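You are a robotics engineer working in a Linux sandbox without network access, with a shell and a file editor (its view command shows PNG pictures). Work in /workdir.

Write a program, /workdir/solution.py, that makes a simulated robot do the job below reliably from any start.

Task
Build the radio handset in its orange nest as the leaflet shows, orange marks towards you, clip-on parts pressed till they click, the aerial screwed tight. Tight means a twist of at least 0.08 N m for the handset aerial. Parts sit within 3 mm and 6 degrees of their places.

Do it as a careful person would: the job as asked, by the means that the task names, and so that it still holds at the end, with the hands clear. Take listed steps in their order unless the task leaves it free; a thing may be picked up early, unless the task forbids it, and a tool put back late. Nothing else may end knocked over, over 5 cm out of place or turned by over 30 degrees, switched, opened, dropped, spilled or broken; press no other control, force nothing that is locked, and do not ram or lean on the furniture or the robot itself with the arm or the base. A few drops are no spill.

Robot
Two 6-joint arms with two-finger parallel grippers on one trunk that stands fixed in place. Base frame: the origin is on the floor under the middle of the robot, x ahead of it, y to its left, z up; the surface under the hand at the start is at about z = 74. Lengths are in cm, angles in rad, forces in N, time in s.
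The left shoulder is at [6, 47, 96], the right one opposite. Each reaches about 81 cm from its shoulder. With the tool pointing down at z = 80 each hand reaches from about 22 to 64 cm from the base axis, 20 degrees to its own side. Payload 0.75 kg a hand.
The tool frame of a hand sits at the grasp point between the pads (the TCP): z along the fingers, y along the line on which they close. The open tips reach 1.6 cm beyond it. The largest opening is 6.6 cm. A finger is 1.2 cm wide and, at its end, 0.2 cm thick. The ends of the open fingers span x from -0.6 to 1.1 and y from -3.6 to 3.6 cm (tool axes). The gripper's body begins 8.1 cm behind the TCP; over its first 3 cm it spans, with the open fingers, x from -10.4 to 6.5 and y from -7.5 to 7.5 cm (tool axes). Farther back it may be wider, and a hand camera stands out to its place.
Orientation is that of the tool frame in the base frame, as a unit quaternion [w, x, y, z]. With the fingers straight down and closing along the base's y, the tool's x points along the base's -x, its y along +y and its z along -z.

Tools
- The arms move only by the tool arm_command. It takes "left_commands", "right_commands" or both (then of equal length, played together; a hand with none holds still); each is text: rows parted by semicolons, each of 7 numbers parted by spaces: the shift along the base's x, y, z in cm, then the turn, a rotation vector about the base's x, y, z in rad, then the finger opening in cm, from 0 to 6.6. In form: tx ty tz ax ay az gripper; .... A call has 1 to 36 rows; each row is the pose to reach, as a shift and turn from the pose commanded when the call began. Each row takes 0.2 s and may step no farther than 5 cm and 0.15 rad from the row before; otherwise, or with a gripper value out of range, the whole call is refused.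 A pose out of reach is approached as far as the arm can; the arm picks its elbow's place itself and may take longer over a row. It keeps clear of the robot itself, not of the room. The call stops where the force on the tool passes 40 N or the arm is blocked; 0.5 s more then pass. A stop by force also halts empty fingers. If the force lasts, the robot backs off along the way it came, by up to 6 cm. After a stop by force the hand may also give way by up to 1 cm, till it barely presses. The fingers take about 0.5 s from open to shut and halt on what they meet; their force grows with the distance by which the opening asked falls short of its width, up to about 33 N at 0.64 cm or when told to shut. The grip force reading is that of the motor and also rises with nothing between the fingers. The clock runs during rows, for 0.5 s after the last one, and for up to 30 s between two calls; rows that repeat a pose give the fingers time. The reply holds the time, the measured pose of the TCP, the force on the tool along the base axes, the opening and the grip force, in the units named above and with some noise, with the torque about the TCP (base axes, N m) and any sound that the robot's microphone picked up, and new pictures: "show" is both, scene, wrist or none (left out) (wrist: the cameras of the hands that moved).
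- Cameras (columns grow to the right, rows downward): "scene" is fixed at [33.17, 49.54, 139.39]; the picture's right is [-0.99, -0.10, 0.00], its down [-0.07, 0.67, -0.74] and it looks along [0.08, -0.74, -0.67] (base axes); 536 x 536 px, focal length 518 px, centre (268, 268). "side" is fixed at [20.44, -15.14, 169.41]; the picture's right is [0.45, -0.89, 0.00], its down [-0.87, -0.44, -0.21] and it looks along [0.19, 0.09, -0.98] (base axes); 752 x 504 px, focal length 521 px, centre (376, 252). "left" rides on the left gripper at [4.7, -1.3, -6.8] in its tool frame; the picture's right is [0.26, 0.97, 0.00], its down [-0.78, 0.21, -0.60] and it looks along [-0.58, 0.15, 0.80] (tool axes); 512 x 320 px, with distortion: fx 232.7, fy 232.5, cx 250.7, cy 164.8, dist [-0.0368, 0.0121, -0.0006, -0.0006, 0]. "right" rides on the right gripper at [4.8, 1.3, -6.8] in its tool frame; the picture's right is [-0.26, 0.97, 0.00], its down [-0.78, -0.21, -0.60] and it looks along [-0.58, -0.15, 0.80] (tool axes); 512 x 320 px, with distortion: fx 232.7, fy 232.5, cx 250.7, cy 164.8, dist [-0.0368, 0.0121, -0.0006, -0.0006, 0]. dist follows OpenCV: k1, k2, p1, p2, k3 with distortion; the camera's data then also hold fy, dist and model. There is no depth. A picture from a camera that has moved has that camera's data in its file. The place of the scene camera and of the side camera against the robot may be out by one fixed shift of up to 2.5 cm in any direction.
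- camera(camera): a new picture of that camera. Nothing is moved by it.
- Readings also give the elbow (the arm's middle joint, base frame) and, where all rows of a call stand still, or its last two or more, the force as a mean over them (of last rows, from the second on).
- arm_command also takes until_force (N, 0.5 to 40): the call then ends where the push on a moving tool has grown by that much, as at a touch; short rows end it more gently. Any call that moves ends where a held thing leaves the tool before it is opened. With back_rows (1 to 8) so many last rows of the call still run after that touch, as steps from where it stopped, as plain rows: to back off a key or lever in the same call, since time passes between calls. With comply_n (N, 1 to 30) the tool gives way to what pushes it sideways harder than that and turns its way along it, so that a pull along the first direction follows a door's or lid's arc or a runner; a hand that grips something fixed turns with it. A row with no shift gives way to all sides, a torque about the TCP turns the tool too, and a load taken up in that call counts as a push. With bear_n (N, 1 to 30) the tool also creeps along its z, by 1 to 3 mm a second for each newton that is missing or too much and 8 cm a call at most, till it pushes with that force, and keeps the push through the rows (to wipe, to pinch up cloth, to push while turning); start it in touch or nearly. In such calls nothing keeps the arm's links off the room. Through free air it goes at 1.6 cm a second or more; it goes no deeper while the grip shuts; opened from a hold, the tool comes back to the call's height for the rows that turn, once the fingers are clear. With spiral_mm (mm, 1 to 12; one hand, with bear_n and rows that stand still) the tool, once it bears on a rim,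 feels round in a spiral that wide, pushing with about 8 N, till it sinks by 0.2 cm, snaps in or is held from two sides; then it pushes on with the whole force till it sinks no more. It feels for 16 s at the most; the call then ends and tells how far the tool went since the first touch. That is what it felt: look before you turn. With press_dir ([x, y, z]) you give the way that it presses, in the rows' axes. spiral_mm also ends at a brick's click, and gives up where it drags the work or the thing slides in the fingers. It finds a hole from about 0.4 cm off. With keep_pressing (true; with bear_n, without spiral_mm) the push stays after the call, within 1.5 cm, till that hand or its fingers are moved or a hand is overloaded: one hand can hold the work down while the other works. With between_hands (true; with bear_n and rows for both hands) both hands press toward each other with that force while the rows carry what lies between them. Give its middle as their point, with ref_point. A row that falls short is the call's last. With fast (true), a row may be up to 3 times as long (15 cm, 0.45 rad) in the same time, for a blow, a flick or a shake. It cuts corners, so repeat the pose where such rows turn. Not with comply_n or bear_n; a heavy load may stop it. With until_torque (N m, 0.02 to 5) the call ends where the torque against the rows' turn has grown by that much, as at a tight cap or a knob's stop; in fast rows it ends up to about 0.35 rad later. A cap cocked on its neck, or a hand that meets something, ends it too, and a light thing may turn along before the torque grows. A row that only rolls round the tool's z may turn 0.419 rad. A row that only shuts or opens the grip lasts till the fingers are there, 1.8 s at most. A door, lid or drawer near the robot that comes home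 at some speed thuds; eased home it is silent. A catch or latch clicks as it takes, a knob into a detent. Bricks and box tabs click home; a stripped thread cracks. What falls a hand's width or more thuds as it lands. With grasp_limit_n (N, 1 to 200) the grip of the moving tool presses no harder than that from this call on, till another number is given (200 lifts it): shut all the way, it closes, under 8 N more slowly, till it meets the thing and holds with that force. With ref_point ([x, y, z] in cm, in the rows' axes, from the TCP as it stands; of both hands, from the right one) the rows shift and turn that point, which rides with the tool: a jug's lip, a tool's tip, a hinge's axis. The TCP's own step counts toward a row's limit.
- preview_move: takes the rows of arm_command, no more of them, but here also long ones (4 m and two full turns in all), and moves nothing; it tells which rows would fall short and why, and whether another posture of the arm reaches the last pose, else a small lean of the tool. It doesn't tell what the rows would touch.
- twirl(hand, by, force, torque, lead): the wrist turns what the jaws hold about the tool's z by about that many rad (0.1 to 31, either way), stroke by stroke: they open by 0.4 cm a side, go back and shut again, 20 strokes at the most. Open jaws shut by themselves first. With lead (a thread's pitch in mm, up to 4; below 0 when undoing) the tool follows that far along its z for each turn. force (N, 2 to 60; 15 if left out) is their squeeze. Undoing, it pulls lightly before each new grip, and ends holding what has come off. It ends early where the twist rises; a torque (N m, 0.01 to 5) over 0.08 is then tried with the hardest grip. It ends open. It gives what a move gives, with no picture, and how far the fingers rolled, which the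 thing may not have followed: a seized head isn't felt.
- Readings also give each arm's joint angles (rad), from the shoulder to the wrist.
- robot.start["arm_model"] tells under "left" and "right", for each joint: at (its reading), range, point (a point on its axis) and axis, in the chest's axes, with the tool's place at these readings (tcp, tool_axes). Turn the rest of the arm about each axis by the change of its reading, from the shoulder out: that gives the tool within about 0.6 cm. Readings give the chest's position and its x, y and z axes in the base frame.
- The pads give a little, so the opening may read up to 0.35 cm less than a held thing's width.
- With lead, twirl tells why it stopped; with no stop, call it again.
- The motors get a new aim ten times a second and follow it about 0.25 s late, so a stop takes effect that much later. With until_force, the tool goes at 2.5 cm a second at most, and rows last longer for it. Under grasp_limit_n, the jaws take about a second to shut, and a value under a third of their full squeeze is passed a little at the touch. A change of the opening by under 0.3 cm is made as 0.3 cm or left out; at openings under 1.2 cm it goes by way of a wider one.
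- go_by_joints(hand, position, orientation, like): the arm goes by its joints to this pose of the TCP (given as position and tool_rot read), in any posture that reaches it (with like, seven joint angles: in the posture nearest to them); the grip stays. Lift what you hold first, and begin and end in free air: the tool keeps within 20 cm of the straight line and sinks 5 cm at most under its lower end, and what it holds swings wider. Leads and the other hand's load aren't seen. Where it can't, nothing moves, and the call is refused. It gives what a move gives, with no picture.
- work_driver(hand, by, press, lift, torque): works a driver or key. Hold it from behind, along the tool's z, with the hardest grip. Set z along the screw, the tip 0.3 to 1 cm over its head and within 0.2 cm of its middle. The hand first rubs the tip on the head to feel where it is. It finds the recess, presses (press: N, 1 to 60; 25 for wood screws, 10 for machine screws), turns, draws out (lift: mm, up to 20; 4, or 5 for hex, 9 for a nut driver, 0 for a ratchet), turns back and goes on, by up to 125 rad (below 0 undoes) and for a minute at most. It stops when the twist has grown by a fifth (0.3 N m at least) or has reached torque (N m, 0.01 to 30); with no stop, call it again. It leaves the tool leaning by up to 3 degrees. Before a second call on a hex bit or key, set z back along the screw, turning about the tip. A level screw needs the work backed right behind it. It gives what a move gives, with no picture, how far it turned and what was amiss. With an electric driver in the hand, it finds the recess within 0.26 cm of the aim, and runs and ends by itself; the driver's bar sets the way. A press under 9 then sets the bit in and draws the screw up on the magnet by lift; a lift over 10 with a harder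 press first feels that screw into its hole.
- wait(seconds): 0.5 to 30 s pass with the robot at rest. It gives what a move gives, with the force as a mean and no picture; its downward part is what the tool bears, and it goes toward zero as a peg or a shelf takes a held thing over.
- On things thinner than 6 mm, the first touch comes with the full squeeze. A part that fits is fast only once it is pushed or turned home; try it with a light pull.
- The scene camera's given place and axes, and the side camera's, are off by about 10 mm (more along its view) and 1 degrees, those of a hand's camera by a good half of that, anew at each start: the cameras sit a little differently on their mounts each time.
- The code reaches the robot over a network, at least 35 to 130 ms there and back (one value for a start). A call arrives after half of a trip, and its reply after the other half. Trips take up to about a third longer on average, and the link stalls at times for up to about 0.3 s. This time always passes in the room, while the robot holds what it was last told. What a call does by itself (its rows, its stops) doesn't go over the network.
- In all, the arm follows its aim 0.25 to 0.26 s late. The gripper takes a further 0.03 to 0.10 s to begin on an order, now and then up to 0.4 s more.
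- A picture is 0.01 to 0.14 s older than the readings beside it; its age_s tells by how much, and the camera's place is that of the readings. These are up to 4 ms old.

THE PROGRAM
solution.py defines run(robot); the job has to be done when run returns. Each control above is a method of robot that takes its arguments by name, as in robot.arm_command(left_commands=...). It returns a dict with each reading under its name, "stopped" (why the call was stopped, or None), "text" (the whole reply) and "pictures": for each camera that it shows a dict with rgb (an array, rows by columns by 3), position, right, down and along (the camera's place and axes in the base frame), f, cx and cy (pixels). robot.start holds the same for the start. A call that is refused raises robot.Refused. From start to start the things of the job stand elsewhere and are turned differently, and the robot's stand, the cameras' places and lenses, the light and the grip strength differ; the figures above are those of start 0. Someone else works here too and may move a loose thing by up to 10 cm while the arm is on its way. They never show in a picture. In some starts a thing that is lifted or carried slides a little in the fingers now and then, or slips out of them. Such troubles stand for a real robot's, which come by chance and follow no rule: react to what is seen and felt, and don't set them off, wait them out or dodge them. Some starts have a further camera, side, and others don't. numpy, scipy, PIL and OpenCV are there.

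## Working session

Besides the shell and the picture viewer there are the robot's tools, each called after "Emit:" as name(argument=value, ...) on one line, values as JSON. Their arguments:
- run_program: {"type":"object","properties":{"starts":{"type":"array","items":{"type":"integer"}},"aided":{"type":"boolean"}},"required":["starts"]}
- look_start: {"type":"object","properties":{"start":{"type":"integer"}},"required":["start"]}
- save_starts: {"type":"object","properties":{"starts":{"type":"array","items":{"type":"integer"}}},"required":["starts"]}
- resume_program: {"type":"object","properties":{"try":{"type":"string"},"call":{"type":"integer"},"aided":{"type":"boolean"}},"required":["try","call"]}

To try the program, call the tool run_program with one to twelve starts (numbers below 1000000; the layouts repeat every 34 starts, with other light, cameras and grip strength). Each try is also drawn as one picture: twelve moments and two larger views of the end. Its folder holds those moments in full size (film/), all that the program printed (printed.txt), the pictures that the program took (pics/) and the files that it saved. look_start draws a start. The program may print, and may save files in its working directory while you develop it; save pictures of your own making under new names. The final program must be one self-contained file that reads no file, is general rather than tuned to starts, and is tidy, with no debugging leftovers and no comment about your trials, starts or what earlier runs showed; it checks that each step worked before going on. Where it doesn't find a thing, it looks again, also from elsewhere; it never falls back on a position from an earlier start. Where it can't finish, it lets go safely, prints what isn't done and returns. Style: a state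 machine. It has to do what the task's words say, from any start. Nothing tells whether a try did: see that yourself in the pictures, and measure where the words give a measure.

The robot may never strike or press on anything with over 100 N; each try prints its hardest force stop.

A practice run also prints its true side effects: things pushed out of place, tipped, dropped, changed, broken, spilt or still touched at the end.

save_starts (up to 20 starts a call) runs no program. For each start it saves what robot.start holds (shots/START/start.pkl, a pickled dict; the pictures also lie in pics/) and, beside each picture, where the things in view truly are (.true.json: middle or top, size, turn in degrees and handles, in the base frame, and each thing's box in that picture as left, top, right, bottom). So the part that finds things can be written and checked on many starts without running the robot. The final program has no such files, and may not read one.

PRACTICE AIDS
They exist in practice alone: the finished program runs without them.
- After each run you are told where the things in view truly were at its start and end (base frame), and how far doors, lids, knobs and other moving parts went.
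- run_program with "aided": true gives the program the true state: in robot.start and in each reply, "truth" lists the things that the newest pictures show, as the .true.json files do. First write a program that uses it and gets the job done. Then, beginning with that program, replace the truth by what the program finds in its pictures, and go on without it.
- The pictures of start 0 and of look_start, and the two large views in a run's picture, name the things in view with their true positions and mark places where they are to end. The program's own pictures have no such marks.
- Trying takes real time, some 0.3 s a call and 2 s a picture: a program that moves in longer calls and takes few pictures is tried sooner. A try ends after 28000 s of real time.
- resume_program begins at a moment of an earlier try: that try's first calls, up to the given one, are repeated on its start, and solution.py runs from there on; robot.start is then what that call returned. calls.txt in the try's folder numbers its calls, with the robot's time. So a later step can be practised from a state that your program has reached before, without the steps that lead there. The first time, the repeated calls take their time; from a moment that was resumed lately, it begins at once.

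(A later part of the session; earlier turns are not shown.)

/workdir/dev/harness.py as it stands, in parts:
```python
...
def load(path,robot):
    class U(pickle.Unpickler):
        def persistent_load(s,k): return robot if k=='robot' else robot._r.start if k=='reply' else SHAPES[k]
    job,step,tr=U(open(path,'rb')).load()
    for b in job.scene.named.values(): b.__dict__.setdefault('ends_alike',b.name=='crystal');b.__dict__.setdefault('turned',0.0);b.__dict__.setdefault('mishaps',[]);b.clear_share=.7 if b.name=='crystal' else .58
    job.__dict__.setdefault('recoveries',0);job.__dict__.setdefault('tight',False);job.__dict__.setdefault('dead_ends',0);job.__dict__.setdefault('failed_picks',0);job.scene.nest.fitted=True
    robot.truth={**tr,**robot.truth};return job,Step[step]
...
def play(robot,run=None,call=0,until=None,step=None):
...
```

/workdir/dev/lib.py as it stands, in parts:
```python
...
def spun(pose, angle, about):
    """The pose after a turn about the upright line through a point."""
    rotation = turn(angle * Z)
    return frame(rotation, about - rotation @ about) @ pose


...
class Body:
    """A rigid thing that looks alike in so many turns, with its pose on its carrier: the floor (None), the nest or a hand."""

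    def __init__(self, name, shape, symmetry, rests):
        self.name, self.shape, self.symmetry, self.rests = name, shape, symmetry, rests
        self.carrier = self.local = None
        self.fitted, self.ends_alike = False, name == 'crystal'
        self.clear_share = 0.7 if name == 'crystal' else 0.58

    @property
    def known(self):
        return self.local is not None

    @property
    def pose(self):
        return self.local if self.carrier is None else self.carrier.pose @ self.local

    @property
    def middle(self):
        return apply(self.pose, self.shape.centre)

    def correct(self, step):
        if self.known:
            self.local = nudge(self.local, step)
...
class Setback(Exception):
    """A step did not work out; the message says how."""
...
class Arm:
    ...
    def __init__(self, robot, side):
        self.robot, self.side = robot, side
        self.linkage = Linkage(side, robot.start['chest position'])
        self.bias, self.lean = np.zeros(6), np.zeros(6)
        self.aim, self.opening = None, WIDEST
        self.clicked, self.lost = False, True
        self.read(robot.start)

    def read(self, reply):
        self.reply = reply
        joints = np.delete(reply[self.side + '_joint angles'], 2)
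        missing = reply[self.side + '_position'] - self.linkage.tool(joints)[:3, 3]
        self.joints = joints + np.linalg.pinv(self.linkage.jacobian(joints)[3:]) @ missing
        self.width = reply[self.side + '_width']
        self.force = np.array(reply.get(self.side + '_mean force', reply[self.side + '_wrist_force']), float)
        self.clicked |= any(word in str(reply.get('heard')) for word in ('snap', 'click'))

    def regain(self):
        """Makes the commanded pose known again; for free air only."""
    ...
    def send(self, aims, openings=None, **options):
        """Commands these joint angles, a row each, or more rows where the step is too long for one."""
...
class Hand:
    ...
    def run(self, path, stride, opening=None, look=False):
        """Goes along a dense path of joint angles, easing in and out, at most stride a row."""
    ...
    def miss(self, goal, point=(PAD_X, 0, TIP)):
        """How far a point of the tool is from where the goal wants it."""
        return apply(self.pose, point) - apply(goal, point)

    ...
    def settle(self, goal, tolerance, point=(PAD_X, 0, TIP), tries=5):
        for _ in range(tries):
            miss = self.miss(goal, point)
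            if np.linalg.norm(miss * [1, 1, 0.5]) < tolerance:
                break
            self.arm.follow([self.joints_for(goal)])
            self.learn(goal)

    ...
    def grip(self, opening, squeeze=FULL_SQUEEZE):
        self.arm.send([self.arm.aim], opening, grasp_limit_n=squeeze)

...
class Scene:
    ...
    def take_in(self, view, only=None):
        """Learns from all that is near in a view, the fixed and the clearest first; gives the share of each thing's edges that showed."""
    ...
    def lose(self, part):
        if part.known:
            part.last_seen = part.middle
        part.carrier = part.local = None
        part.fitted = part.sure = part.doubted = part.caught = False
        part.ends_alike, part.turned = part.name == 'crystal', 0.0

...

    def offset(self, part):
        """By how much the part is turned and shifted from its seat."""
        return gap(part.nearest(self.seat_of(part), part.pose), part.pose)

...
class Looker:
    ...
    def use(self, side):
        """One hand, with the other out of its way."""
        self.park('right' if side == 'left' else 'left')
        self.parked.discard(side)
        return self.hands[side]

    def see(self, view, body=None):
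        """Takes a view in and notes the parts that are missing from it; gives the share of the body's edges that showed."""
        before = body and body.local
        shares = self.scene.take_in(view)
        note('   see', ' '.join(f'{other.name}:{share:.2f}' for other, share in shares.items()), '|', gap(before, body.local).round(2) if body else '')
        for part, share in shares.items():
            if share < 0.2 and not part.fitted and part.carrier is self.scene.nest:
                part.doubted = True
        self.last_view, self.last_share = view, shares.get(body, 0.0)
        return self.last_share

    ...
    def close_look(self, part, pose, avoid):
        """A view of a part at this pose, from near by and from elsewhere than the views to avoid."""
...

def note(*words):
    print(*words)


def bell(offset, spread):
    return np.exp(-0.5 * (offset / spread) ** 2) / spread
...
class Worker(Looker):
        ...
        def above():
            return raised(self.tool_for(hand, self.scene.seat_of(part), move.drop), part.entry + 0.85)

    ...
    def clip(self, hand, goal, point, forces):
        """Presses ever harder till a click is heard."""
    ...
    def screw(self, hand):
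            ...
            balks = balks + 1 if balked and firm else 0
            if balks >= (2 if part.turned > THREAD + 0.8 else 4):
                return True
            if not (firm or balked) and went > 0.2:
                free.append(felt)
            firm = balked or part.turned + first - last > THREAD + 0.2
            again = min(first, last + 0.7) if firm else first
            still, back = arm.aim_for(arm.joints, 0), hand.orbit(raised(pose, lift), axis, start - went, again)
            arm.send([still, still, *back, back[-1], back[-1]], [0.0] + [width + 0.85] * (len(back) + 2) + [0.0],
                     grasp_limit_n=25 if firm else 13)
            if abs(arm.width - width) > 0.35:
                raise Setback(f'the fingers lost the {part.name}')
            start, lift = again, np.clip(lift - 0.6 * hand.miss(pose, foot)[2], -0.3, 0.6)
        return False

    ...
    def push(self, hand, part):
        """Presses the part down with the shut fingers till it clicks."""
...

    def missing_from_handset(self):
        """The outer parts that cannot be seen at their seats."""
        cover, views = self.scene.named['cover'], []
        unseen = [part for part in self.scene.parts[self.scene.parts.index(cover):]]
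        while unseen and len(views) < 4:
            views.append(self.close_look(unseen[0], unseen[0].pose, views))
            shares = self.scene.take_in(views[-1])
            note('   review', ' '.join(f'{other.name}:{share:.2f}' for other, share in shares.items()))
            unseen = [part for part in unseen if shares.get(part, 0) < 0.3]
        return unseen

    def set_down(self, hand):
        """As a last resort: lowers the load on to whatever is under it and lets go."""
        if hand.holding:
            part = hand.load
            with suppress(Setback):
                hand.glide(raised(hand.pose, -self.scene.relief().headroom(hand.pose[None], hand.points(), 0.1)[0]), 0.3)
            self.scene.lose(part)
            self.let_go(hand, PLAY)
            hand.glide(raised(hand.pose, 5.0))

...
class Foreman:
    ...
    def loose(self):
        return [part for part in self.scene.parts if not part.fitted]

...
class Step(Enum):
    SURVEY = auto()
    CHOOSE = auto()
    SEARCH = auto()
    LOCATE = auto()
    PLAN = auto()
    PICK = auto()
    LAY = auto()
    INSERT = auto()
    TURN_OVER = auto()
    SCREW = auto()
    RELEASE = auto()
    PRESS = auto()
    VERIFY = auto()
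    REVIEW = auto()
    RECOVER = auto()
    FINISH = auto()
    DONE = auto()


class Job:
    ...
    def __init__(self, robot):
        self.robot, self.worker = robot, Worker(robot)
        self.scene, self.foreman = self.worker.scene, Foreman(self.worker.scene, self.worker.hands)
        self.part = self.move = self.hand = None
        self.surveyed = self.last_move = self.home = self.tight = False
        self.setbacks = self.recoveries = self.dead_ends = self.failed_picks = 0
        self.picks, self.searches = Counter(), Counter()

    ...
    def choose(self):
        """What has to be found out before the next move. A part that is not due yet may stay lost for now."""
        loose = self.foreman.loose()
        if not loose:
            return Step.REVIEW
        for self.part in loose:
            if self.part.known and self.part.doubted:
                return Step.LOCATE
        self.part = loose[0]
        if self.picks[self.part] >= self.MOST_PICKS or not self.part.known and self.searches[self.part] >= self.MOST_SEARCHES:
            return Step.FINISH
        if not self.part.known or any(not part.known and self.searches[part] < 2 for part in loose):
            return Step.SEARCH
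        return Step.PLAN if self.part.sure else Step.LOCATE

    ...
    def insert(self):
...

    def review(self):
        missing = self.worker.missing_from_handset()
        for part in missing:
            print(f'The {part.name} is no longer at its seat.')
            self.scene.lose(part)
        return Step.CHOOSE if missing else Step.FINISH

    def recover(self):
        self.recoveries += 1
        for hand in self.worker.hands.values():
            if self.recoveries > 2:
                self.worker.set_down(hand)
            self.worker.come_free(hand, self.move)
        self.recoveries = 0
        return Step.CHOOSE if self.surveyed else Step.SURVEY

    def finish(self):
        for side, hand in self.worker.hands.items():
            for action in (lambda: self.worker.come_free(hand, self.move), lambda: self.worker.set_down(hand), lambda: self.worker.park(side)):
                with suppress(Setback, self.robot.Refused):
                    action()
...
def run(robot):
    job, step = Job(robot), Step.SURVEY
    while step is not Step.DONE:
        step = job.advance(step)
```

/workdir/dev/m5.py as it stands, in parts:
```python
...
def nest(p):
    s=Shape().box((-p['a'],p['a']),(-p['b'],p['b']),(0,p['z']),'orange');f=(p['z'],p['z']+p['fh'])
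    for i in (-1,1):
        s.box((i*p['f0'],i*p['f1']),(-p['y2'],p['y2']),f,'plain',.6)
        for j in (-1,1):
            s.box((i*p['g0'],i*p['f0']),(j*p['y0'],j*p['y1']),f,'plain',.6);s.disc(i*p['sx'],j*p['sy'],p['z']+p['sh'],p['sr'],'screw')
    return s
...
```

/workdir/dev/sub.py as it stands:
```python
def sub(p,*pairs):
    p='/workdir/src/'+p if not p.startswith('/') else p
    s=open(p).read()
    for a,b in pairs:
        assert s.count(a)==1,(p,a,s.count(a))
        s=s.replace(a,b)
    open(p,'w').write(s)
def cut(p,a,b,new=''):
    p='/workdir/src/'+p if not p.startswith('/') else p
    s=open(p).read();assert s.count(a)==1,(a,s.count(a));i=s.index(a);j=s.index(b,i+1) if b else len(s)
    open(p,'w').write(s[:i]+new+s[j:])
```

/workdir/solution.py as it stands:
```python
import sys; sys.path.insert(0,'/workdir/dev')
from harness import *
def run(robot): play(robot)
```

```bash
cd /workdir/dev; cat > _e.py <<'P'
from sub import *
sub('40_arm.py',("self.clicked, self.lost = False, True","self.clicked, self.popped, self.lost = False, False, True"),
("        self.clicked |= any(word in str(reply.get('heard')) for word in ('snap', 'click'))\n",
 "        self.clicked |= any(word in str(reply.get('heard')) for word in ('snap', 'click'))\n        self.popped |= 'pop' in str(reply.get('heard'))\n"))
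sub('70_work.py',("""            arm.send([still, still, *back, back[-1], back[-1]], [0.0] + [width + 0.85] * (len(back) + 2) + [0.0],
                     grasp_limit_n=25 if firm else 13)
            if abs(arm.width - width) > 0.35:
                raise Setback(f'the fingers lost the {part.name}')
            start, lift = again, np.clip(lift - 0.6 * hand.miss(pose, foot)[2], -0.3, 0.6)
""","""            arm.send([still, still, *back, back[-1]], [0.0] + [width + 0.85] * (len(back) + 2))
            start, lift = again, np.clip(lift - 0.4 * hand.miss(pose, foot)[2], -0.3, 0.6)
            note('   back', hand.miss(pose, foot).round(2))
            hand.settle(spun(pose, start, axis), 0.25, foot, tries=3)
            hand.grip(0.0, 25 if firm else 13)
            if abs(arm.width - width) > 0.2:
                raise Setback(f'the fingers lost the {part.name}')
"""))
cut('70_work.py','    def missing_from_handset(','    def set_down(','''    def missing(self, parts):
        """Those of these fitted parts that cannot be seen at their seats."""
        views = []
        while parts and len(views) < 4:
            views.append(self.close_look(parts[0], parts[0].pose, views))
            shares = self.scene.take_in(views[-1])
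            note('   review', ' '.join(f'{other.name}:{share:.2f}' for other, share in shares.items()))
            parts = [part for part in parts if shares.get(part, 0) < 0.3]
        return parts

''')
sub('60_scene.py',("    def offset(self, part):",'''    @property
    def exposed(self):
        """The fitted parts that show from above."""
        lid = max((k for k, part in enumerate(self.parts) if part.fitted and part.name in ('board', 'cover')), default=0)
        return [part for k, part in enumerate(self.parts) if part.fitted and (k >= lid or part.name == 'button')]

    def offset(self, part):'''))
sub('80_build.py',("    REVIEW = auto()\n","    REVIEW = auto()\n    PRESS_AGAIN = auto()\n"),
("        self.picks, self.searches = Counter(), Counter()","        self.picks, self.searches, self.unclipped = Counter(), Counter(), []"),
("        if not loose:\n            return Step.REVIEW\n","        if self.unclipped:\n            return Step.PRESS_AGAIN\n        if not loose or any(hand.arm.popped for hand in self.worker.hands.values()):\n            return Step.REVIEW\n"))
cut('80_build.py','    def review(','    def recover(','''    def review(self):
        """Looks the handset over: at the end, and after a pop, which tells that a clip has come undone."""
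        missing, popped = self.worker.missing(self.scene.exposed), False
        for hand in self.worker.hands.values():
            popped, hand.arm.popped = popped or hand.arm.popped, False
        for part in missing:
            print(f'The {part.name} is no longer at its seat.')
            self.scene.lose(part)
        if popped and not missing:
            self.unclipped = [part for part in self.scene.exposed if part.joint == 'clip']
        return Step.CHOOSE if self.unclipped or self.foreman.loose() else Step.FINISH

    def press_again(self):
        self.hand.arm.clicked = False
        self.worker.push(self.worker.use(self.hand.side), self.unclipped.pop(0))
        if self.hand.arm.clicked:
            self.unclipped = []
        return Step.CHOOSE

''')
sub('68_look.py',("        before = body and body.local\n","        note('   ', before := body and body.local) if False else None\n"))
sub('68_look.py',("        note('   ', before := body and body.local) if False else None\n","        before = body and body.local  # DEV\n"))
s=open('harness.py').read()
s=s.replace("job.scene.nest.fitted=True","job.scene.nest.fitted=True;job.__dict__.setdefault('unclipped',[]);[h.arm.__dict__.setdefault('popped',False) for h in job.worker.hands.values()]")
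open('harness.py','w').write(s)
P
python3 _e.py; rm _e.py; cd ..; cat > build.sh <<'E'
#!/bin/bash
# usage: build.sh [final|dev] ; always writes dev/lib.py and tmp/final.py (notes stripped)
cd /workdir
python3 - "$@" <<'P'
import glob,sys,re
txt='\n\n\n'.join(open(f).read().strip('\n') for f in sorted(glob.glob('src/*.py')))+'\n'
open('dev/lib.py','w').write(txt)
fin=txt.replace("def note(*words):\n    print(*words)\n\n\n","")
fin=re.sub(r'(?m)^ *(if not part.known: )?note\(.*\)\n','',fin)
fin=re.sub(r'(?m)^.*# DEV\n','',fin)
assert 'note(' not in fin
compile(fin,'final','exec');open('tmp/final.py','w').write(fin)
if sys.argv[1:]==['final']: open('solution.py','w').write(fin)
if sys.argv[1:]==['dev']: open('solution.py','w').write("import sys; sys.path.insert(0,'/workdir/dev')\nfrom harness import *\ndef run(robot): play(robot)\n")
P
E
./build.sh dev; wc tmp/final.py; python3 -c "import pyflakes" ; grep -h "review" runs/03[89]*/notes.txt | cut -c1-200
```

```text
  2649  16080 135278 tmp/final.py
   review cover:0.91 nest:0.81 aerial:0.85 blue cap:0.95 yellow cap:0.94 lens:0.99 button:0.76
   review cover:0.89 nest:0.83 aerial:0.87 blue cap:0.92 yellow cap:0.95 lens:0.94 button:0.91
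   review cover:0.92 nest:0.84 aerial:0.84 blue cap:0.94 lens:0.98 yellow cap:0.89 button:0.70
   review cover:0.90 nest:0.85 aerial:0.78 yellow cap:0.91 blue cap:0.77 button:0.78 lens:0.83
   review cover:0.90 nest:0.78 aerial:0.84 blue cap:0.93 yellow cap:0.89 lens:0.93 button:0.82 case:0.58Traceback (most recent call last):
  File "<string>", line 1, in <module>
    import pyflakes
ModuleNotFoundError: No module named 'pyflakes'
```

```bash
cd /workdir; ls; cat build.sh; wc -l src/*.py; ls runs | tail -20
```

```text
build.sh
dev
pics
runs
shots
solution.py
src
start0
tmp
#!/bin/bash
# usage: build.sh [final|dev] ; always writes dev/lib.py and tmp/final.py (notes stripped)
cd /workdir
python3 - "$@" <<'P'
import glob,sys,re
txt='\n\n\n'.join(open(f).read().strip('\n') for f in sorted(glob.glob('src/*.py')))+'\n'
open('dev/lib.py','w').write(txt)
fin=txt.replace("def note(*words):\n    print(*words)\n\n\n","")
fin=re.sub(r'(?m)^ *(if not part.known: )?note\(.*\)\n','',fin)
fin=re.sub(r'(?m)^.*# DEV\n','',fin)
assert 'note(' not in fin
compile(fin,'final','exec');open('tmp/final.py','w').write(fin)
if sys.argv[1:]==['final']: open('solution.py','w').write(fin)
if sys.argv[1:]==['dev']: open('solution.py','w').write("import sys; sys.path.insert(0,'/workdir/dev')\nfrom harness import *\ndef run(robot): play(robot)\n")
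P
    16 src/00_head.py
   223 src/10_geom.py
   229 src/20_parts.py
   261 src/30_vision.py
    71 src/35_hand.py
   155 src/40_arm.py
   101 src/45_belief.py
   216 src/50_plan.py
   183 src/55_motion.py
   165 src/60_scene.py
   182 src/65_find.py
   186 src/68_look.py
   374 src/70_work.py
    73 src/75_order.py
   211 src/80_build.py
  2646 total
030_start17
030_start33
031_start13
032_start0
032_start1
032_start13
032_start7
033_start1
034_start0
035_start0
036_start0
037_start0
038_start13
038_start37
038_start44
038_start57
039_start36
039_start40
039_start53
039_start78
```

```bash
cd /workdir; cat src/00_head.py src/10_geom.py src/20_parts.py
```

```text
"""Builds the radio handset in its nest. Lengths are in cm, angles in rad, forces in N."""

from collections import Counter
from contextlib import suppress
from dataclasses import dataclass, field
from enum import Enum, auto
from functools import cache, cached_property
from itertools import cycle, product

import cv2
import numpy as np
from scipy.spatial import ConvexHull
from scipy.spatial.transform import Rotation

PAINTS = ['plain', 'dark', 'light', 'orange', 'yellow', 'green', 'blue', 'red', 'screw']
PIXEL_ORIGIN = 0.5
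# ---------------------------------------------------------------- geometry

X, Y, Z = np.eye(3)


def turn(vector):
    """Rotation matrix of a rotation vector."""
    return cv2.Rodrigues(np.asarray(vector, float))[0]


def rotvec(matrix):
    return Rotation.from_matrix(matrix).as_rotvec()


def frame(rotation=np.eye(3), place=(0, 0, 0)):
    out = np.zeros(np.shape(rotation)[:-2] + (4, 4))
    out[..., :3, :3], out[..., :3, 3], out[..., 3, 3] = rotation, place, 1
    return out


def shift(x=0.0, y=0.0, z=0.0):
    return frame(place=(x, y, z))


def inverse(pose):
    back = pose[:3, :3].T
    return frame(back, -back @ pose[:3, 3])


def apply(pose, points):
    return np.asarray(points, float) @ pose[:3, :3].T + pose[:3, 3]


def placed(poses, points):
    """The points at each of the poses."""
    return points @ np.swapaxes(poses[:, :3, :3], 1, 2) + poses[:, None, :3, 3]


def raised(pose, height):
    return shift(z=height) @ pose


def squared_up(matrix):
    u, _, v = np.linalg.svd(matrix)
    return u @ v


def unit(vector):
    return vector / (np.linalg.norm(vector, axis=-1, keepdims=True) + 1e-12)


def nudge(pose, step):
    """The pose after a turn and a shift, both in its own axes."""
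    return pose @ frame(turn(step[:3]), step[3:])


def gap(pose, other):
    """The step that nudges pose to other."""
    between = inverse(pose) @ other
    return np.r_[rotvec(between[:3, :3]), between[:3, 3]]


def carried(local):
    """How a thing at this pose on a carrier is nudged as the carrier is."""
    back = local[:3, :3].T
    return np.block([[back, np.zeros((3, 3))], [back @ np.cross(np.eye(3), local[:3, 3]).T, back]])


def angle_between(a, b):
    return float(np.arccos(np.clip(unit(a) @ unit(b), -1, 1)))


def aligning(a, b):
    """The least rotation that takes direction a to direction b."""
    return turn(unit(np.cross(a, b)) * angle_between(a, b))


def spun(pose, angle, about):
    """The pose after a turn about the upright line through a point."""
    rotation = turn(angle * Z)
    return frame(rotation, about - rotation @ about) @ pose


def heading(pose):
    return float(np.arctan2(pose[1, 0], pose[0, 0]))


def wrapped(angle):
    return (angle + np.pi) % (2 * np.pi) - np.pi


class Shape:
    """A rigid thing as convex solids, which hide, and as points on edges, which are matched."""

    SPACING = 0.16

    def __init__(self):
        self.solids, self.corners, self.rows, self.dots = [], [], [], []

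    def edge(self, a, b, one, other, paint, crease=1.0):
        """An edge between faces with the normals one and other; crease 0 shows only as an outline."""
        a, b = np.asarray(a, float), np.asarray(b, float)
        count = max(1, int(round(np.linalg.norm(b - a) / self.SPACING)))
        for k in (np.arange(count) + 0.5) / count:
            self.rows.append(np.r_[a + k * (b - a), unit(b - a), one, other, crease, PAINTS.index(paint)])

    def solid(self, corners):
        corners = np.asarray(corners, float)
        self.corners.append(corners)
        self.solids.append(np.unique(ConvexHull(corners).equations.round(6), axis=0))
        return self

    def box(self, xs, ys, zs, paint, crease=1.0, hollow=False):
        """A solid box, or the edges of a hollow that is open at the top."""
        spans = np.array([sorted(xs), sorted(ys), sorted(zs)], float)
        faces = np.array([(1, -1), (1, -1), (1, 1)] if hollow else [(-1, 1)] * 3)
        if not hollow:
            self.solid(list(product(*spans)))
        for along, i, j in product(range(3), (0, 1), (0, 1)) if paint else ():
            first, second = (along + 1) % 3, (along + 2) % 3
            a, b, one, other = np.zeros((4, 3))
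            a[along], b[along] = spans[along]
            a[first] = b[first] = spans[first, i]
            a[second] = b[second] = spans[second, j]
            one[first], other[second] = faces[first, i], faces[second, j]
            self.edge(a, b, one, other, paint, crease)
        return self

    def outline(self, xs, ys, zs, paint):
        """The edges of a box that hides nothing."""
        self.box(xs, ys, zs, paint)
        del self.solids[-1], self.corners[-1]
        return self

    def lathe(self, x, y, profile, paint, crease=1.0):
        """A convex turned solid about an upright axis; the profile lists (radius, height) from below."""
        profile = np.array(profile, float)
        sides = 32 if profile[:, 0].max() > 0.45 else 16
        around = np.arange(sides + 1) * 2 * np.pi / sides
        spoke = np.c_[np.cos(around), np.sin(around), 0 * around]
        middle = unit(spoke[:-1] + spoke[1:])
        base = np.array([x, y, 0.0])
        self.solid([base + r * s + z * Z for r, z in profile for s in spoke[:-1:sides // 16]])
        slopes = [(0, -1), *unit(np.diff(profile, axis=0)[:, ::-1] * [1, -1]), (0, 1)]
        for k, (r, z) in enumerate(profile):
            below, above = slopes[k], slopes[k + 1]
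            for s in range(sides):
                normal = above[0] * middle[s] + above[1] * Z
                self.rows.append(np.r_[base + r * middle[s] + z * Z, np.cross(Z, middle[s]),
                                       below[0] * middle[s] + below[1] * Z, normal, crease, PAINTS.index(paint)])
                if k + 1 < len(profile):
                    self.edge(base + r * spoke[s] + z * Z, base + profile[k + 1, 0] * spoke[s] + profile[k + 1, 1] * Z,
                              above[0] * middle[s - 1] + above[1] * Z, normal, paint, 0.0)
        return self

    def patch(self, outline, normal, paint, facing=0.15):
        """A flat mark or the mouth of a hole, which shows while it faces the eye at least so much."""
        outline = np.asarray(outline, float)
        for a, b in zip(outline, np.roll(outline, -1, axis=0)):
            outward = unit(np.cross(b - a, normal))
            self.edge(a, b, normal, outward * np.sign(outward @ (a - outline.mean(axis=0))), paint, -facing)
        return self

    def disc(self, x, y, z, radius, paint, normal=Z):
        around = np.linspace(0, 2 * np.pi, max(12, int(32 * radius)), endpoint=False)
        radius /= np.cos(np.pi / len(around))
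        return self.patch(np.c_[x + radius * np.cos(around), y + radius * np.sin(around), z + 0 * around], normal, paint)

    def dot(self, paint, normal, *points):
        """Places on the surface that have this paint."""
        self.dots += [np.r_[point, normal, PAINTS.index(paint)] for point in points]
        return self

    def rim(self, x, y, half_x, half_y, thickness, zs, paint, crease=1.0):
        """Four walls round an opening of these half sizes."""
        for k in (-1, 1):
            self.box((x + k * half_x, x + k * (half_x + thickness)),
                     (y - half_y - thickness, y + half_y + thickness), zs, paint, crease)
            self.box((x - half_x, x + half_x), (y + k * half_y, y + k * (half_y + thickness)), zs, paint, crease)
        return self

    def add(self, other, pose=np.eye(4)):
        rows = np.array(other.rows).reshape(-1, 14)
        rows[:, :12] = (rows[:, :12].reshape(-1, 3) @ pose[:3, :3].T).reshape(-1, 12)
        rows[:, :3] += pose[:3, 3]
        self.rows = [*self.rows, *rows]
        self.corners += [apply(pose, c) for c in other.corners]
        self.solids += [planes @ inverse(pose) for planes in other.solids]
        return self

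    @cached_property
    def table(self):
        return np.array(self.rows).reshape(-1, 14)

    @cached_property
    def hull(self):
        corners = np.vstack(self.corners)
        return corners[ConvexHull(corners).vertices]

    @cached_property
    def centre(self):
        return (self.hull.min(axis=0) + self.hull.max(axis=0)) / 2

    def holds(self, points, grow=0.0):
        """Which of the points lie inside the solids, grown by so much."""
        inside = np.zeros(points.shape[:-1], bool)
        for corners, planes in zip(self.corners, self.solids):
            near = ((points > corners.min(axis=0) - grow) & (points < corners.max(axis=0) + grow)).all(axis=-1)
            inside[near] |= (points[near] @ planes[:, :3].T + planes[:, 3] < grow).all(axis=1)
        return inside

    def hides(self, eye, points, grow=-0.012):
        """Which of the points the solids, grown by so much, hide from the eye."""
        if not self.solids:
            return np.zeros(len(points), bool)
        planes = np.vstack(self.solids).astype(np.float32)
        starts = np.cumsum([0] + [len(s) for s in self.solids[:-1]])
        height = (planes[:, :3] @ eye + planes[:, 3] - grow).astype(np.float32)[:, None]
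        rate = planes[:, :3] @ (points - eye).T.astype(np.float32)
        crossing = -height / np.where(np.abs(rate) < 1e-9, np.float32(1e-9), rate)
        enter = np.maximum.reduceat(np.where(rate <= -1e-9, crossing, np.float32(0)), starts)
        leave = np.minimum.reduceat(np.where(rate > -1e-9, crossing, np.float32(1)), starts)
        return (enter < leave).any(axis=0)
# ---------------------------------------------------------------- the kit
# A part's own axes: x to the user's right, -y towards the user, z up from its underside.

NEST_TOP, CASE_FLOOR, CASE_TOP, BOARD_TOP, COVER_TOP, SHAFT_TOP = 0.5, 0.32, 1.1, 1.18, 3.18, 2.6
STICK_X, STUD, LENS_PIN, BUTTON_PIN, SOCKET = 4.2, (0, 1.5), (-1.3, -1.4), (1.1, -1.3), (0, 1.1)
UPRIGHT, ON_SIDE, ON_EDGE, UPSIDE_DOWN = np.eye(3), turn(np.pi / 2 * X), turn(np.pi / 2 * Y), turn(np.pi * X)
ROUND, THREAD = 24, 6 * np.pi
FULL_SQUEEZE = 200.0


def nest_shape():
    shape = Shape().box((-9.15, 9.15), (-4.35, 4.35), (0, NEST_TOP), 'orange')
    fence = (NEST_TOP, NEST_TOP + 0.27)
    for i in (-1, 1):
        shape.box((i * 7.05, i * 7.44), (-3.35, 3.35), fence, 'plain', 0.6)
        for j in (-1, 1):
            shape.box((i * 4.56, i * 7.05), (j * 2.95, j * 3.35), fence, 'plain', 0.6)
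            shape.disc(i * 8.51, j * 3.7, NEST_TOP, 0.28, 'screw')
    return shape.dot('orange', Z, *product((-8, 0, 8), (-2, 2), [NEST_TOP]))


def marked(shape, half, low, high):
    outline = [(-half, -2.91, low), (half, -2.91, low), (half, -2.91, high), (-half, -2.91, high)]
    return shape.patch(outline, -Y, 'orange').dot('orange', -Y, *product((-1, 0, 1), [-2.91], [(low + high) / 2]))


def case_shape():
    floor, top = CASE_FLOOR, CASE_TOP
    shape = Shape().outline((-7, 7), (-2.9, 2.9), (0, top), 'dark').box((-4.72, 4.72), (-2.9, 2.9), (0, floor), None)
    shape.box((-4.72, 4.72), (-2.63, 2.63), (floor, top), 'plain', hollow=True)
    shape.rim(0, 0, 2.45, 1.34, 0.22, (floor, floor + 0.27), 'plain', 0.6)
    for k in (-1, 1):
        shape.box((k * 4.72, k * 7), (-2.9, 2.9), (0, top), None).box((-4.72, 4.72), (k * 2.63, k * 2.9), (floor, top), None)
        shape.box((k * 6.5, k * 6.66), (-2.56, 2.56), (top, top + 0.34), 'plain')
        shape.lathe(k * 5.62, 1.1, [(0.29, top), (0.29, top + 0.33)], 'light')
        shape.dot('light', Z, (k * 5.62, 1.1, top + 0.33)).dot('dark', Z, (k * 5.62, -1.1, top), (k * 3.7, 0, floor))
    return marked(shape.dot('dark', Y, *product((-1, 0, 1), [2.9], [0.7])), 2.02, 0.38, 1.06)


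def battery_shape():
    shape = Shape().box((-2.34, 2.06), (-1.25, 1.25), (0.07, 1.66), 'orange', 0.5)
    terminals = Shape().lathe(-0.85, 0.62, [(0.35, 2.03), (0.35, 2.4)], 'plain').lathe(-0.85, -0.62, [(0.27, 2.03), (0.27, 2.4)], 'plain')
    shape.add(terminals, frame(ON_EDGE)).dot('orange', Z, *product((-2, 1.7), (-0.9, 0.9), [1.67]))
    return shape.dot('orange', -X, *product([-2.4], (-0.62, 0.62), [0.85])).dot('orange', -Z, (0, 0, 0.03)).dot(
        'orange', Y, (0, 1.27, 0.85)).dot('orange', -Y, (0, -1.27, 0.85))


def board_shape():
    top = BOARD_TOP
    shape = Shape().box((-6.4, 6.4), (-2.3, 2.3), (top - 0.16, top), 'green')
    for k, paint in ((-1, 'blue'), (1, 'yellow')):
        shape.rim(k * STICK_X, 0, 1.365, 1.365, 0.195, (top, top + 0.29), paint)
        shape.box((k * 4.84, k * 6.4), (-2.25, 2.25), (0, top - 0.16), 'plain')
        shape.dot(paint, Z, *product((k * STICK_X - 1.45, k * STICK_X + 1.45), (-1.45, 1.45), [top + 0.27]))
    shape.rim(*SOCKET, 0.675, 0.42, 0.22, (top, top + 0.33), 'dark')
    shape.lathe(*BUTTON_PIN, [(0.3, top), (0.3, top + 0.28)], 'dark')
    return shape.dot('green', Z, *product((-STICK_X, -1.8, 1.8, STICK_X), (-0.5, 0.5), [top]))


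def crystal_shape():
    """A mirror-like can with rounded edges: only the flats that face the eye stand out."""
    shape, outer, flat = Shape().box((-0.63, 0.63), (-0.38, 0.38), (0.02, 1.38), None), (0.65, 0.4, 0.7), (0.57, 0.32, 0.595)
    for axis, side in product(range(3), (-1, 1)):
        normal, u, v = side * np.eye(3)[axis], *(np.eye(3)[k] * flat[k] for k in (axis - 1, axis - 2))
        shape.patch(0.7 * Z + outer[axis] * normal + [u + v, u - v, -u - v, v - u], normal, 'plain', 0.4)
    return shape


def stick_shape(paint):
    shape = Shape().box((-1.29, 1.29), (-1.29, 1.29), (0, 1.26), paint, 0.6).lathe(0, 0, [(0.93, 1.26), (0.5, 1.94)], 'dark', 0.5)
    shape.lathe(0, 0, [(0.46, 1.94), (0.46, SHAFT_TOP)], 'plain', 0.5).lathe(0, 0, [(0.3, SHAFT_TOP), (0.3, 3.06)], 'plain', 0.5)
    for out in (X, Y, -X, -Y):
        shape.dot(paint, out, 1.3 * out + 0.6 * Z).dot('dark', unit(out + 0.5 * Z), 0.73 * out + 1.6 * Z)
    return shape.dot(paint, -Z, (0, 0, 0))


def cover_shape():
    top = COVER_TOP
    shape = Shape().box((-7, 7), (-2.9, 2.9), (0, top), 'plain')
    for x, y, radius in ((-STICK_X, 0, 1.075), (STICK_X, 0, 1.075), (*BUTTON_PIN, 0.7)):
        shape.disc(x, y, top, radius, 'dark').dot('dark', Z, (x, y, top))
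    shape.lathe(*LENS_PIN, [(0.29, top), (0.29, top + 0.3)], 'dark').lathe(*STUD, [(0.2, top), (0.2, top + 0.8)], 'plain')
    shape.dot('light', Z, (-1.1, 1.3, top), (1.3, 1.4, top), (-6.2, 0, top), (6.2, 0, top))
    return marked(shape, 1.78, 0.04, 0.66)


def knob_shape(profile, paint, bore):
    radius, height = profile[0][0], profile[-1][1]
    shape = Shape().lathe(0, 0, profile, paint, 0).disc(0, 0, 0, bore, 'dark', -Z)
    for out in (X, Y, -X, -Y):
        shape.dot(paint, out, radius * out + 0.4 * height * Z)
        shape.dot(paint, Z, 0.1 * out + height * Z)
    return shape


def aerial_shape():
    shape = Shape().lathe(0, 0, [(0.97, 0), (0.97, 1.92), (0.28, 2.62)], 'dark', 0)
    shape.lathe(0, 0, [(0.28, 2.62), (0.28, 8.14)], 'dark', 0).lathe(0, 0, [(0.39, 8.14), (0.39, 8.85)], 'dark', 0)
    for out in (X, Y, -X, -Y):
        shape.dot('dark', out, 0.95 * out + Z, 0.28 * out + 5 * Z, 0.37 * out + 8.5 * Z)
    return shape.dot('dark', Z, 8.95 * Z)


@dataclass
class Hold:
    """Two opposite faces to pinch: the axis that joins them, the box between them, and points to pinch at.

    A hold that is not firm only serves to shift the part; one with yaws may be turned so about the upright through it.
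    """
    axis: int
    spans: tuple
    points: list
    cost: float = 0.0
    squeeze: float = FULL_SQUEEZE
    firm: bool = True
    yaws: tuple = (0.0,)


class Body:
    """A rigid thing that looks alike in so many turns, with its pose on its carrier: the floor (None), the nest or a hand."""

    def __init__(self, name, shape, symmetry, rests):
        self.name, self.shape, self.symmetry, self.rests = name, shape, symmetry, rests
        self.carrier = self.local = None
        self.fitted, self.ends_alike = False, name == 'crystal'
        self.clear_share = 0.7 if name == 'crystal' else 0.58

    @property
    def known(self):
        return self.local is not None

    @property
    def pose(self):
        return self.local if self.carrier is None else self.carrier.pose @ self.local

    @property
    def middle(self):
        return apply(self.pose, self.shape.centre)

    def correct(self, step):
        if self.known:
            self.local = nudge(self.local, step)

    def about_middle(self, rotation):
        return frame(rotation, self.shape.centre - rotation @ self.shape.centre)

    def turns(self, count=None):
        """The changes of pose that make no difference, as far as is known."""
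        turns = [frame(turn(angle * Z)) for angle in np.linspace(0, 2 * np.pi, count or self.symmetry, endpoint=False)]
        return np.array(turns + [self.about_middle(UPSIDE_DOWN) @ pose for pose in turns if self.ends_alike])

    def looks(self):
        """The changes of pose that a camera cannot tell."""
        if self.name == 'crystal':
            return np.array([self.about_middle(turn(k * np.pi / 2 * Y) @ side) for k in range(4) for side in (UPRIGHT, UPSIDE_DOWN)])
        return self.turns(360 if self.symmetry == ROUND else None)

    def nearest(self, pose, like, by_looks=False):
        """Of the poses that are the same as this one, that which is turned least from like."""
        poses = pose @ (self.looks() if by_looks or self.symmetry == ROUND else self.turns())
        return poses[np.einsum('nij,ij->n', poses[:, :3, :3], like[:3, :3]).argmax()]

    def alike(self, pose, other):
        step = gap(self.nearest(pose, other, by_looks=True), other)
        return np.linalg.norm(step[:3]) < 0.2 and np.linalg.norm(step[3:]) < 0.8

    def resting(self, rotation, place):
        """The pose with this rotation in which the thing stands on a point."""
        offset = rotation @ self.shape.centre
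        offset[2] = (self.shape.hull @ rotation[2]).min()
        return frame(rotation, place - offset)


class Part(Body):
    """A part of the kit. It meets its host from entry above its seat on; its joint is loose, a clip or a thread."""

    def __init__(self, name, shape, host, seat, entry, symmetry, rests, holds, joint='clip'):
        super().__init__(name, shape, symmetry, rests)
        self.host, self.seat, self.entry, self.holds, self.joint = host, seat, entry, holds, joint
        self.last_seen, self.turned, self.mishaps = None, 0.0, []
        self.sure = self.doubted = self.caught = False


def kit():
    """The parts in the leaflet's order."""
    ledge = NEST_TOP + CASE_TOP
    deck, roof = ledge + BOARD_TOP, ledge + COVER_TOP
    tumbling = (UPRIGHT, ON_SIDE, UPSIDE_DOWN)

    def along(xs, z):
        return [(x, 0, z) for x in xs]

    def round_hold(radius, low, high, x=0.0, y=0.0, **more):
        return Hold(1, ((x - 0.25, x + 0.25), (y - radius, y + radius), (low, high)),
                    [(x, y, z) for z in np.linspace(low, high, int((high - low) / 0.35) + 2)[1:-1]], **more)

    def stick(paint, x):
        return Part(f'{paint} stick', stick_shape(paint), 'board', shift(x, 0, deck), 0.4, 4, (ON_SIDE, UPRIGHT),
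                    [Hold(1, ((-1.3, 1.3), (-1.3, 1.3), (0, 1.25)), along((0,), 0.6) + along((-0.5, 0, 0.5), 0.9)),
                     Hold(2, ((-0.3, 0.3), (-0.3, 0.3), (0, 3.06)), along((0,), 1.5), 4.0, firm=False)])

    def cap(paint, x):
        return Part(f'{paint} cap', knob_shape([(0.88, 0), (0.88, 1.13), (0.76, 1.36)], paint, 0.35), f'{paint} stick',
                    shift(x, 0, deck + SHAFT_TOP), 0.55, ROUND, tumbling, [round_hold(0.9, 0, 1.2)])

    return [
        Part('case', case_shape(), 'nest', shift(0, 0, NEST_TOP), 0.3, 1, (UPRIGHT,),
             [Hold(1, ((-7, 7), (-2.9, 2.9), (0, CASE_TOP)), along((-3, -1.5, 0, 1.5, 3), 0.6))], 'loose'),
        Part('battery', battery_shape(), 'case', shift(0.05, 0, NEST_TOP + CASE_FLOOR + 0.05), 0.3, 1, (UPRIGHT, ON_SIDE),
             [Hold(1, ((-2.4, 2.0), (-1.3, 1.3), (0.1, 1.6)), along((-1, 0, 1), 0.9)),
              Hold(0, ((-2.4, 2.4), (-1.0, 1.0), (0.5, 1.2)), along((0,), 0.85), 3.0),
              Hold(2, ((-2.4, 2.0), (-1.2, 1.2), (0, 1.7)), along((0,), 0.85), 1.0)], 'loose'),
        Part('board', board_shape(), 'case', shift(0, 0, ledge), 0.4, 1, (UPRIGHT,),
             [Hold(1, ((-6.4, 6.4), (-2.3, 2.3), (0.85, 1.4)), along((-3, -1.5, 0, 1.5, 3), 1.13))]),
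        Part('crystal', crystal_shape(), 'board', shift(*SOCKET, deck), 0.4, 2, (ON_SIDE, UPRIGHT),
             [Hold(0, ((-0.65, 0.65), (-0.4, 0.4), (0, 1.4)), along((0,), 0.7) + along((0,), 1.0)),
              Hold(1, ((-0.65, 0.65), (-0.4, 0.4), (0, 1.4)), along((0,), 0.7) + along((0,), 1.0)),
              Hold(2, ((-0.65, 0.65), (-0.4, 0.4), (0, 1.4)), along((0,), 0.7))]),
        Part('button', knob_shape([(0.585, 0), (0.585, 2.26), (0.43, 2.48)], 'green', 0.38), 'board', shift(*BUTTON_PIN, deck),
             0.4, ROUND, (ON_SIDE, UPRIGHT, UPSIDE_DOWN), [round_hold(0.6, 0, 2.2)]),
        stick('blue', -STICK_X), stick('yellow', STICK_X),
        Part('cover', cover_shape(), 'board', shift(0, 0, ledge), 0.4, 1, (UPRIGHT,),
             [Hold(1, ((-7, 7), (-2.9, 2.9), (0, COVER_TOP)), along((-5, -3, -1.5, 0, 1.5, 3, 5), 2.0), squeeze=11.0),
              round_hold(0.2, COVER_TOP, COVER_TOP + 0.8, *STUD, cost=5.0, firm=False, yaws=np.radians(range(0, 180, 30)))]),
        Part('aerial', aerial_shape(), 'cover', shift(*STUD, roof), 0.8, ROUND, (UPRIGHT, ON_SIDE),
             [round_hold(0.95, 0, 1.95), round_hold(0.28, 3.2, 5.0, cost=3.0, firm=False)], 'thread'),
        Part('lens', knob_shape([(0.585, 0), (0.585, 0.85), (0.48, 1.13), (0.2, 1.33)], 'red', 0.35), 'cover', shift(*LENS_PIN, roof),
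             0.4, ROUND, tumbling, [round_hold(0.6, 0, 1.0)]),
        cap('blue', -STICK_X), cap('yellow', STICK_X)]
```

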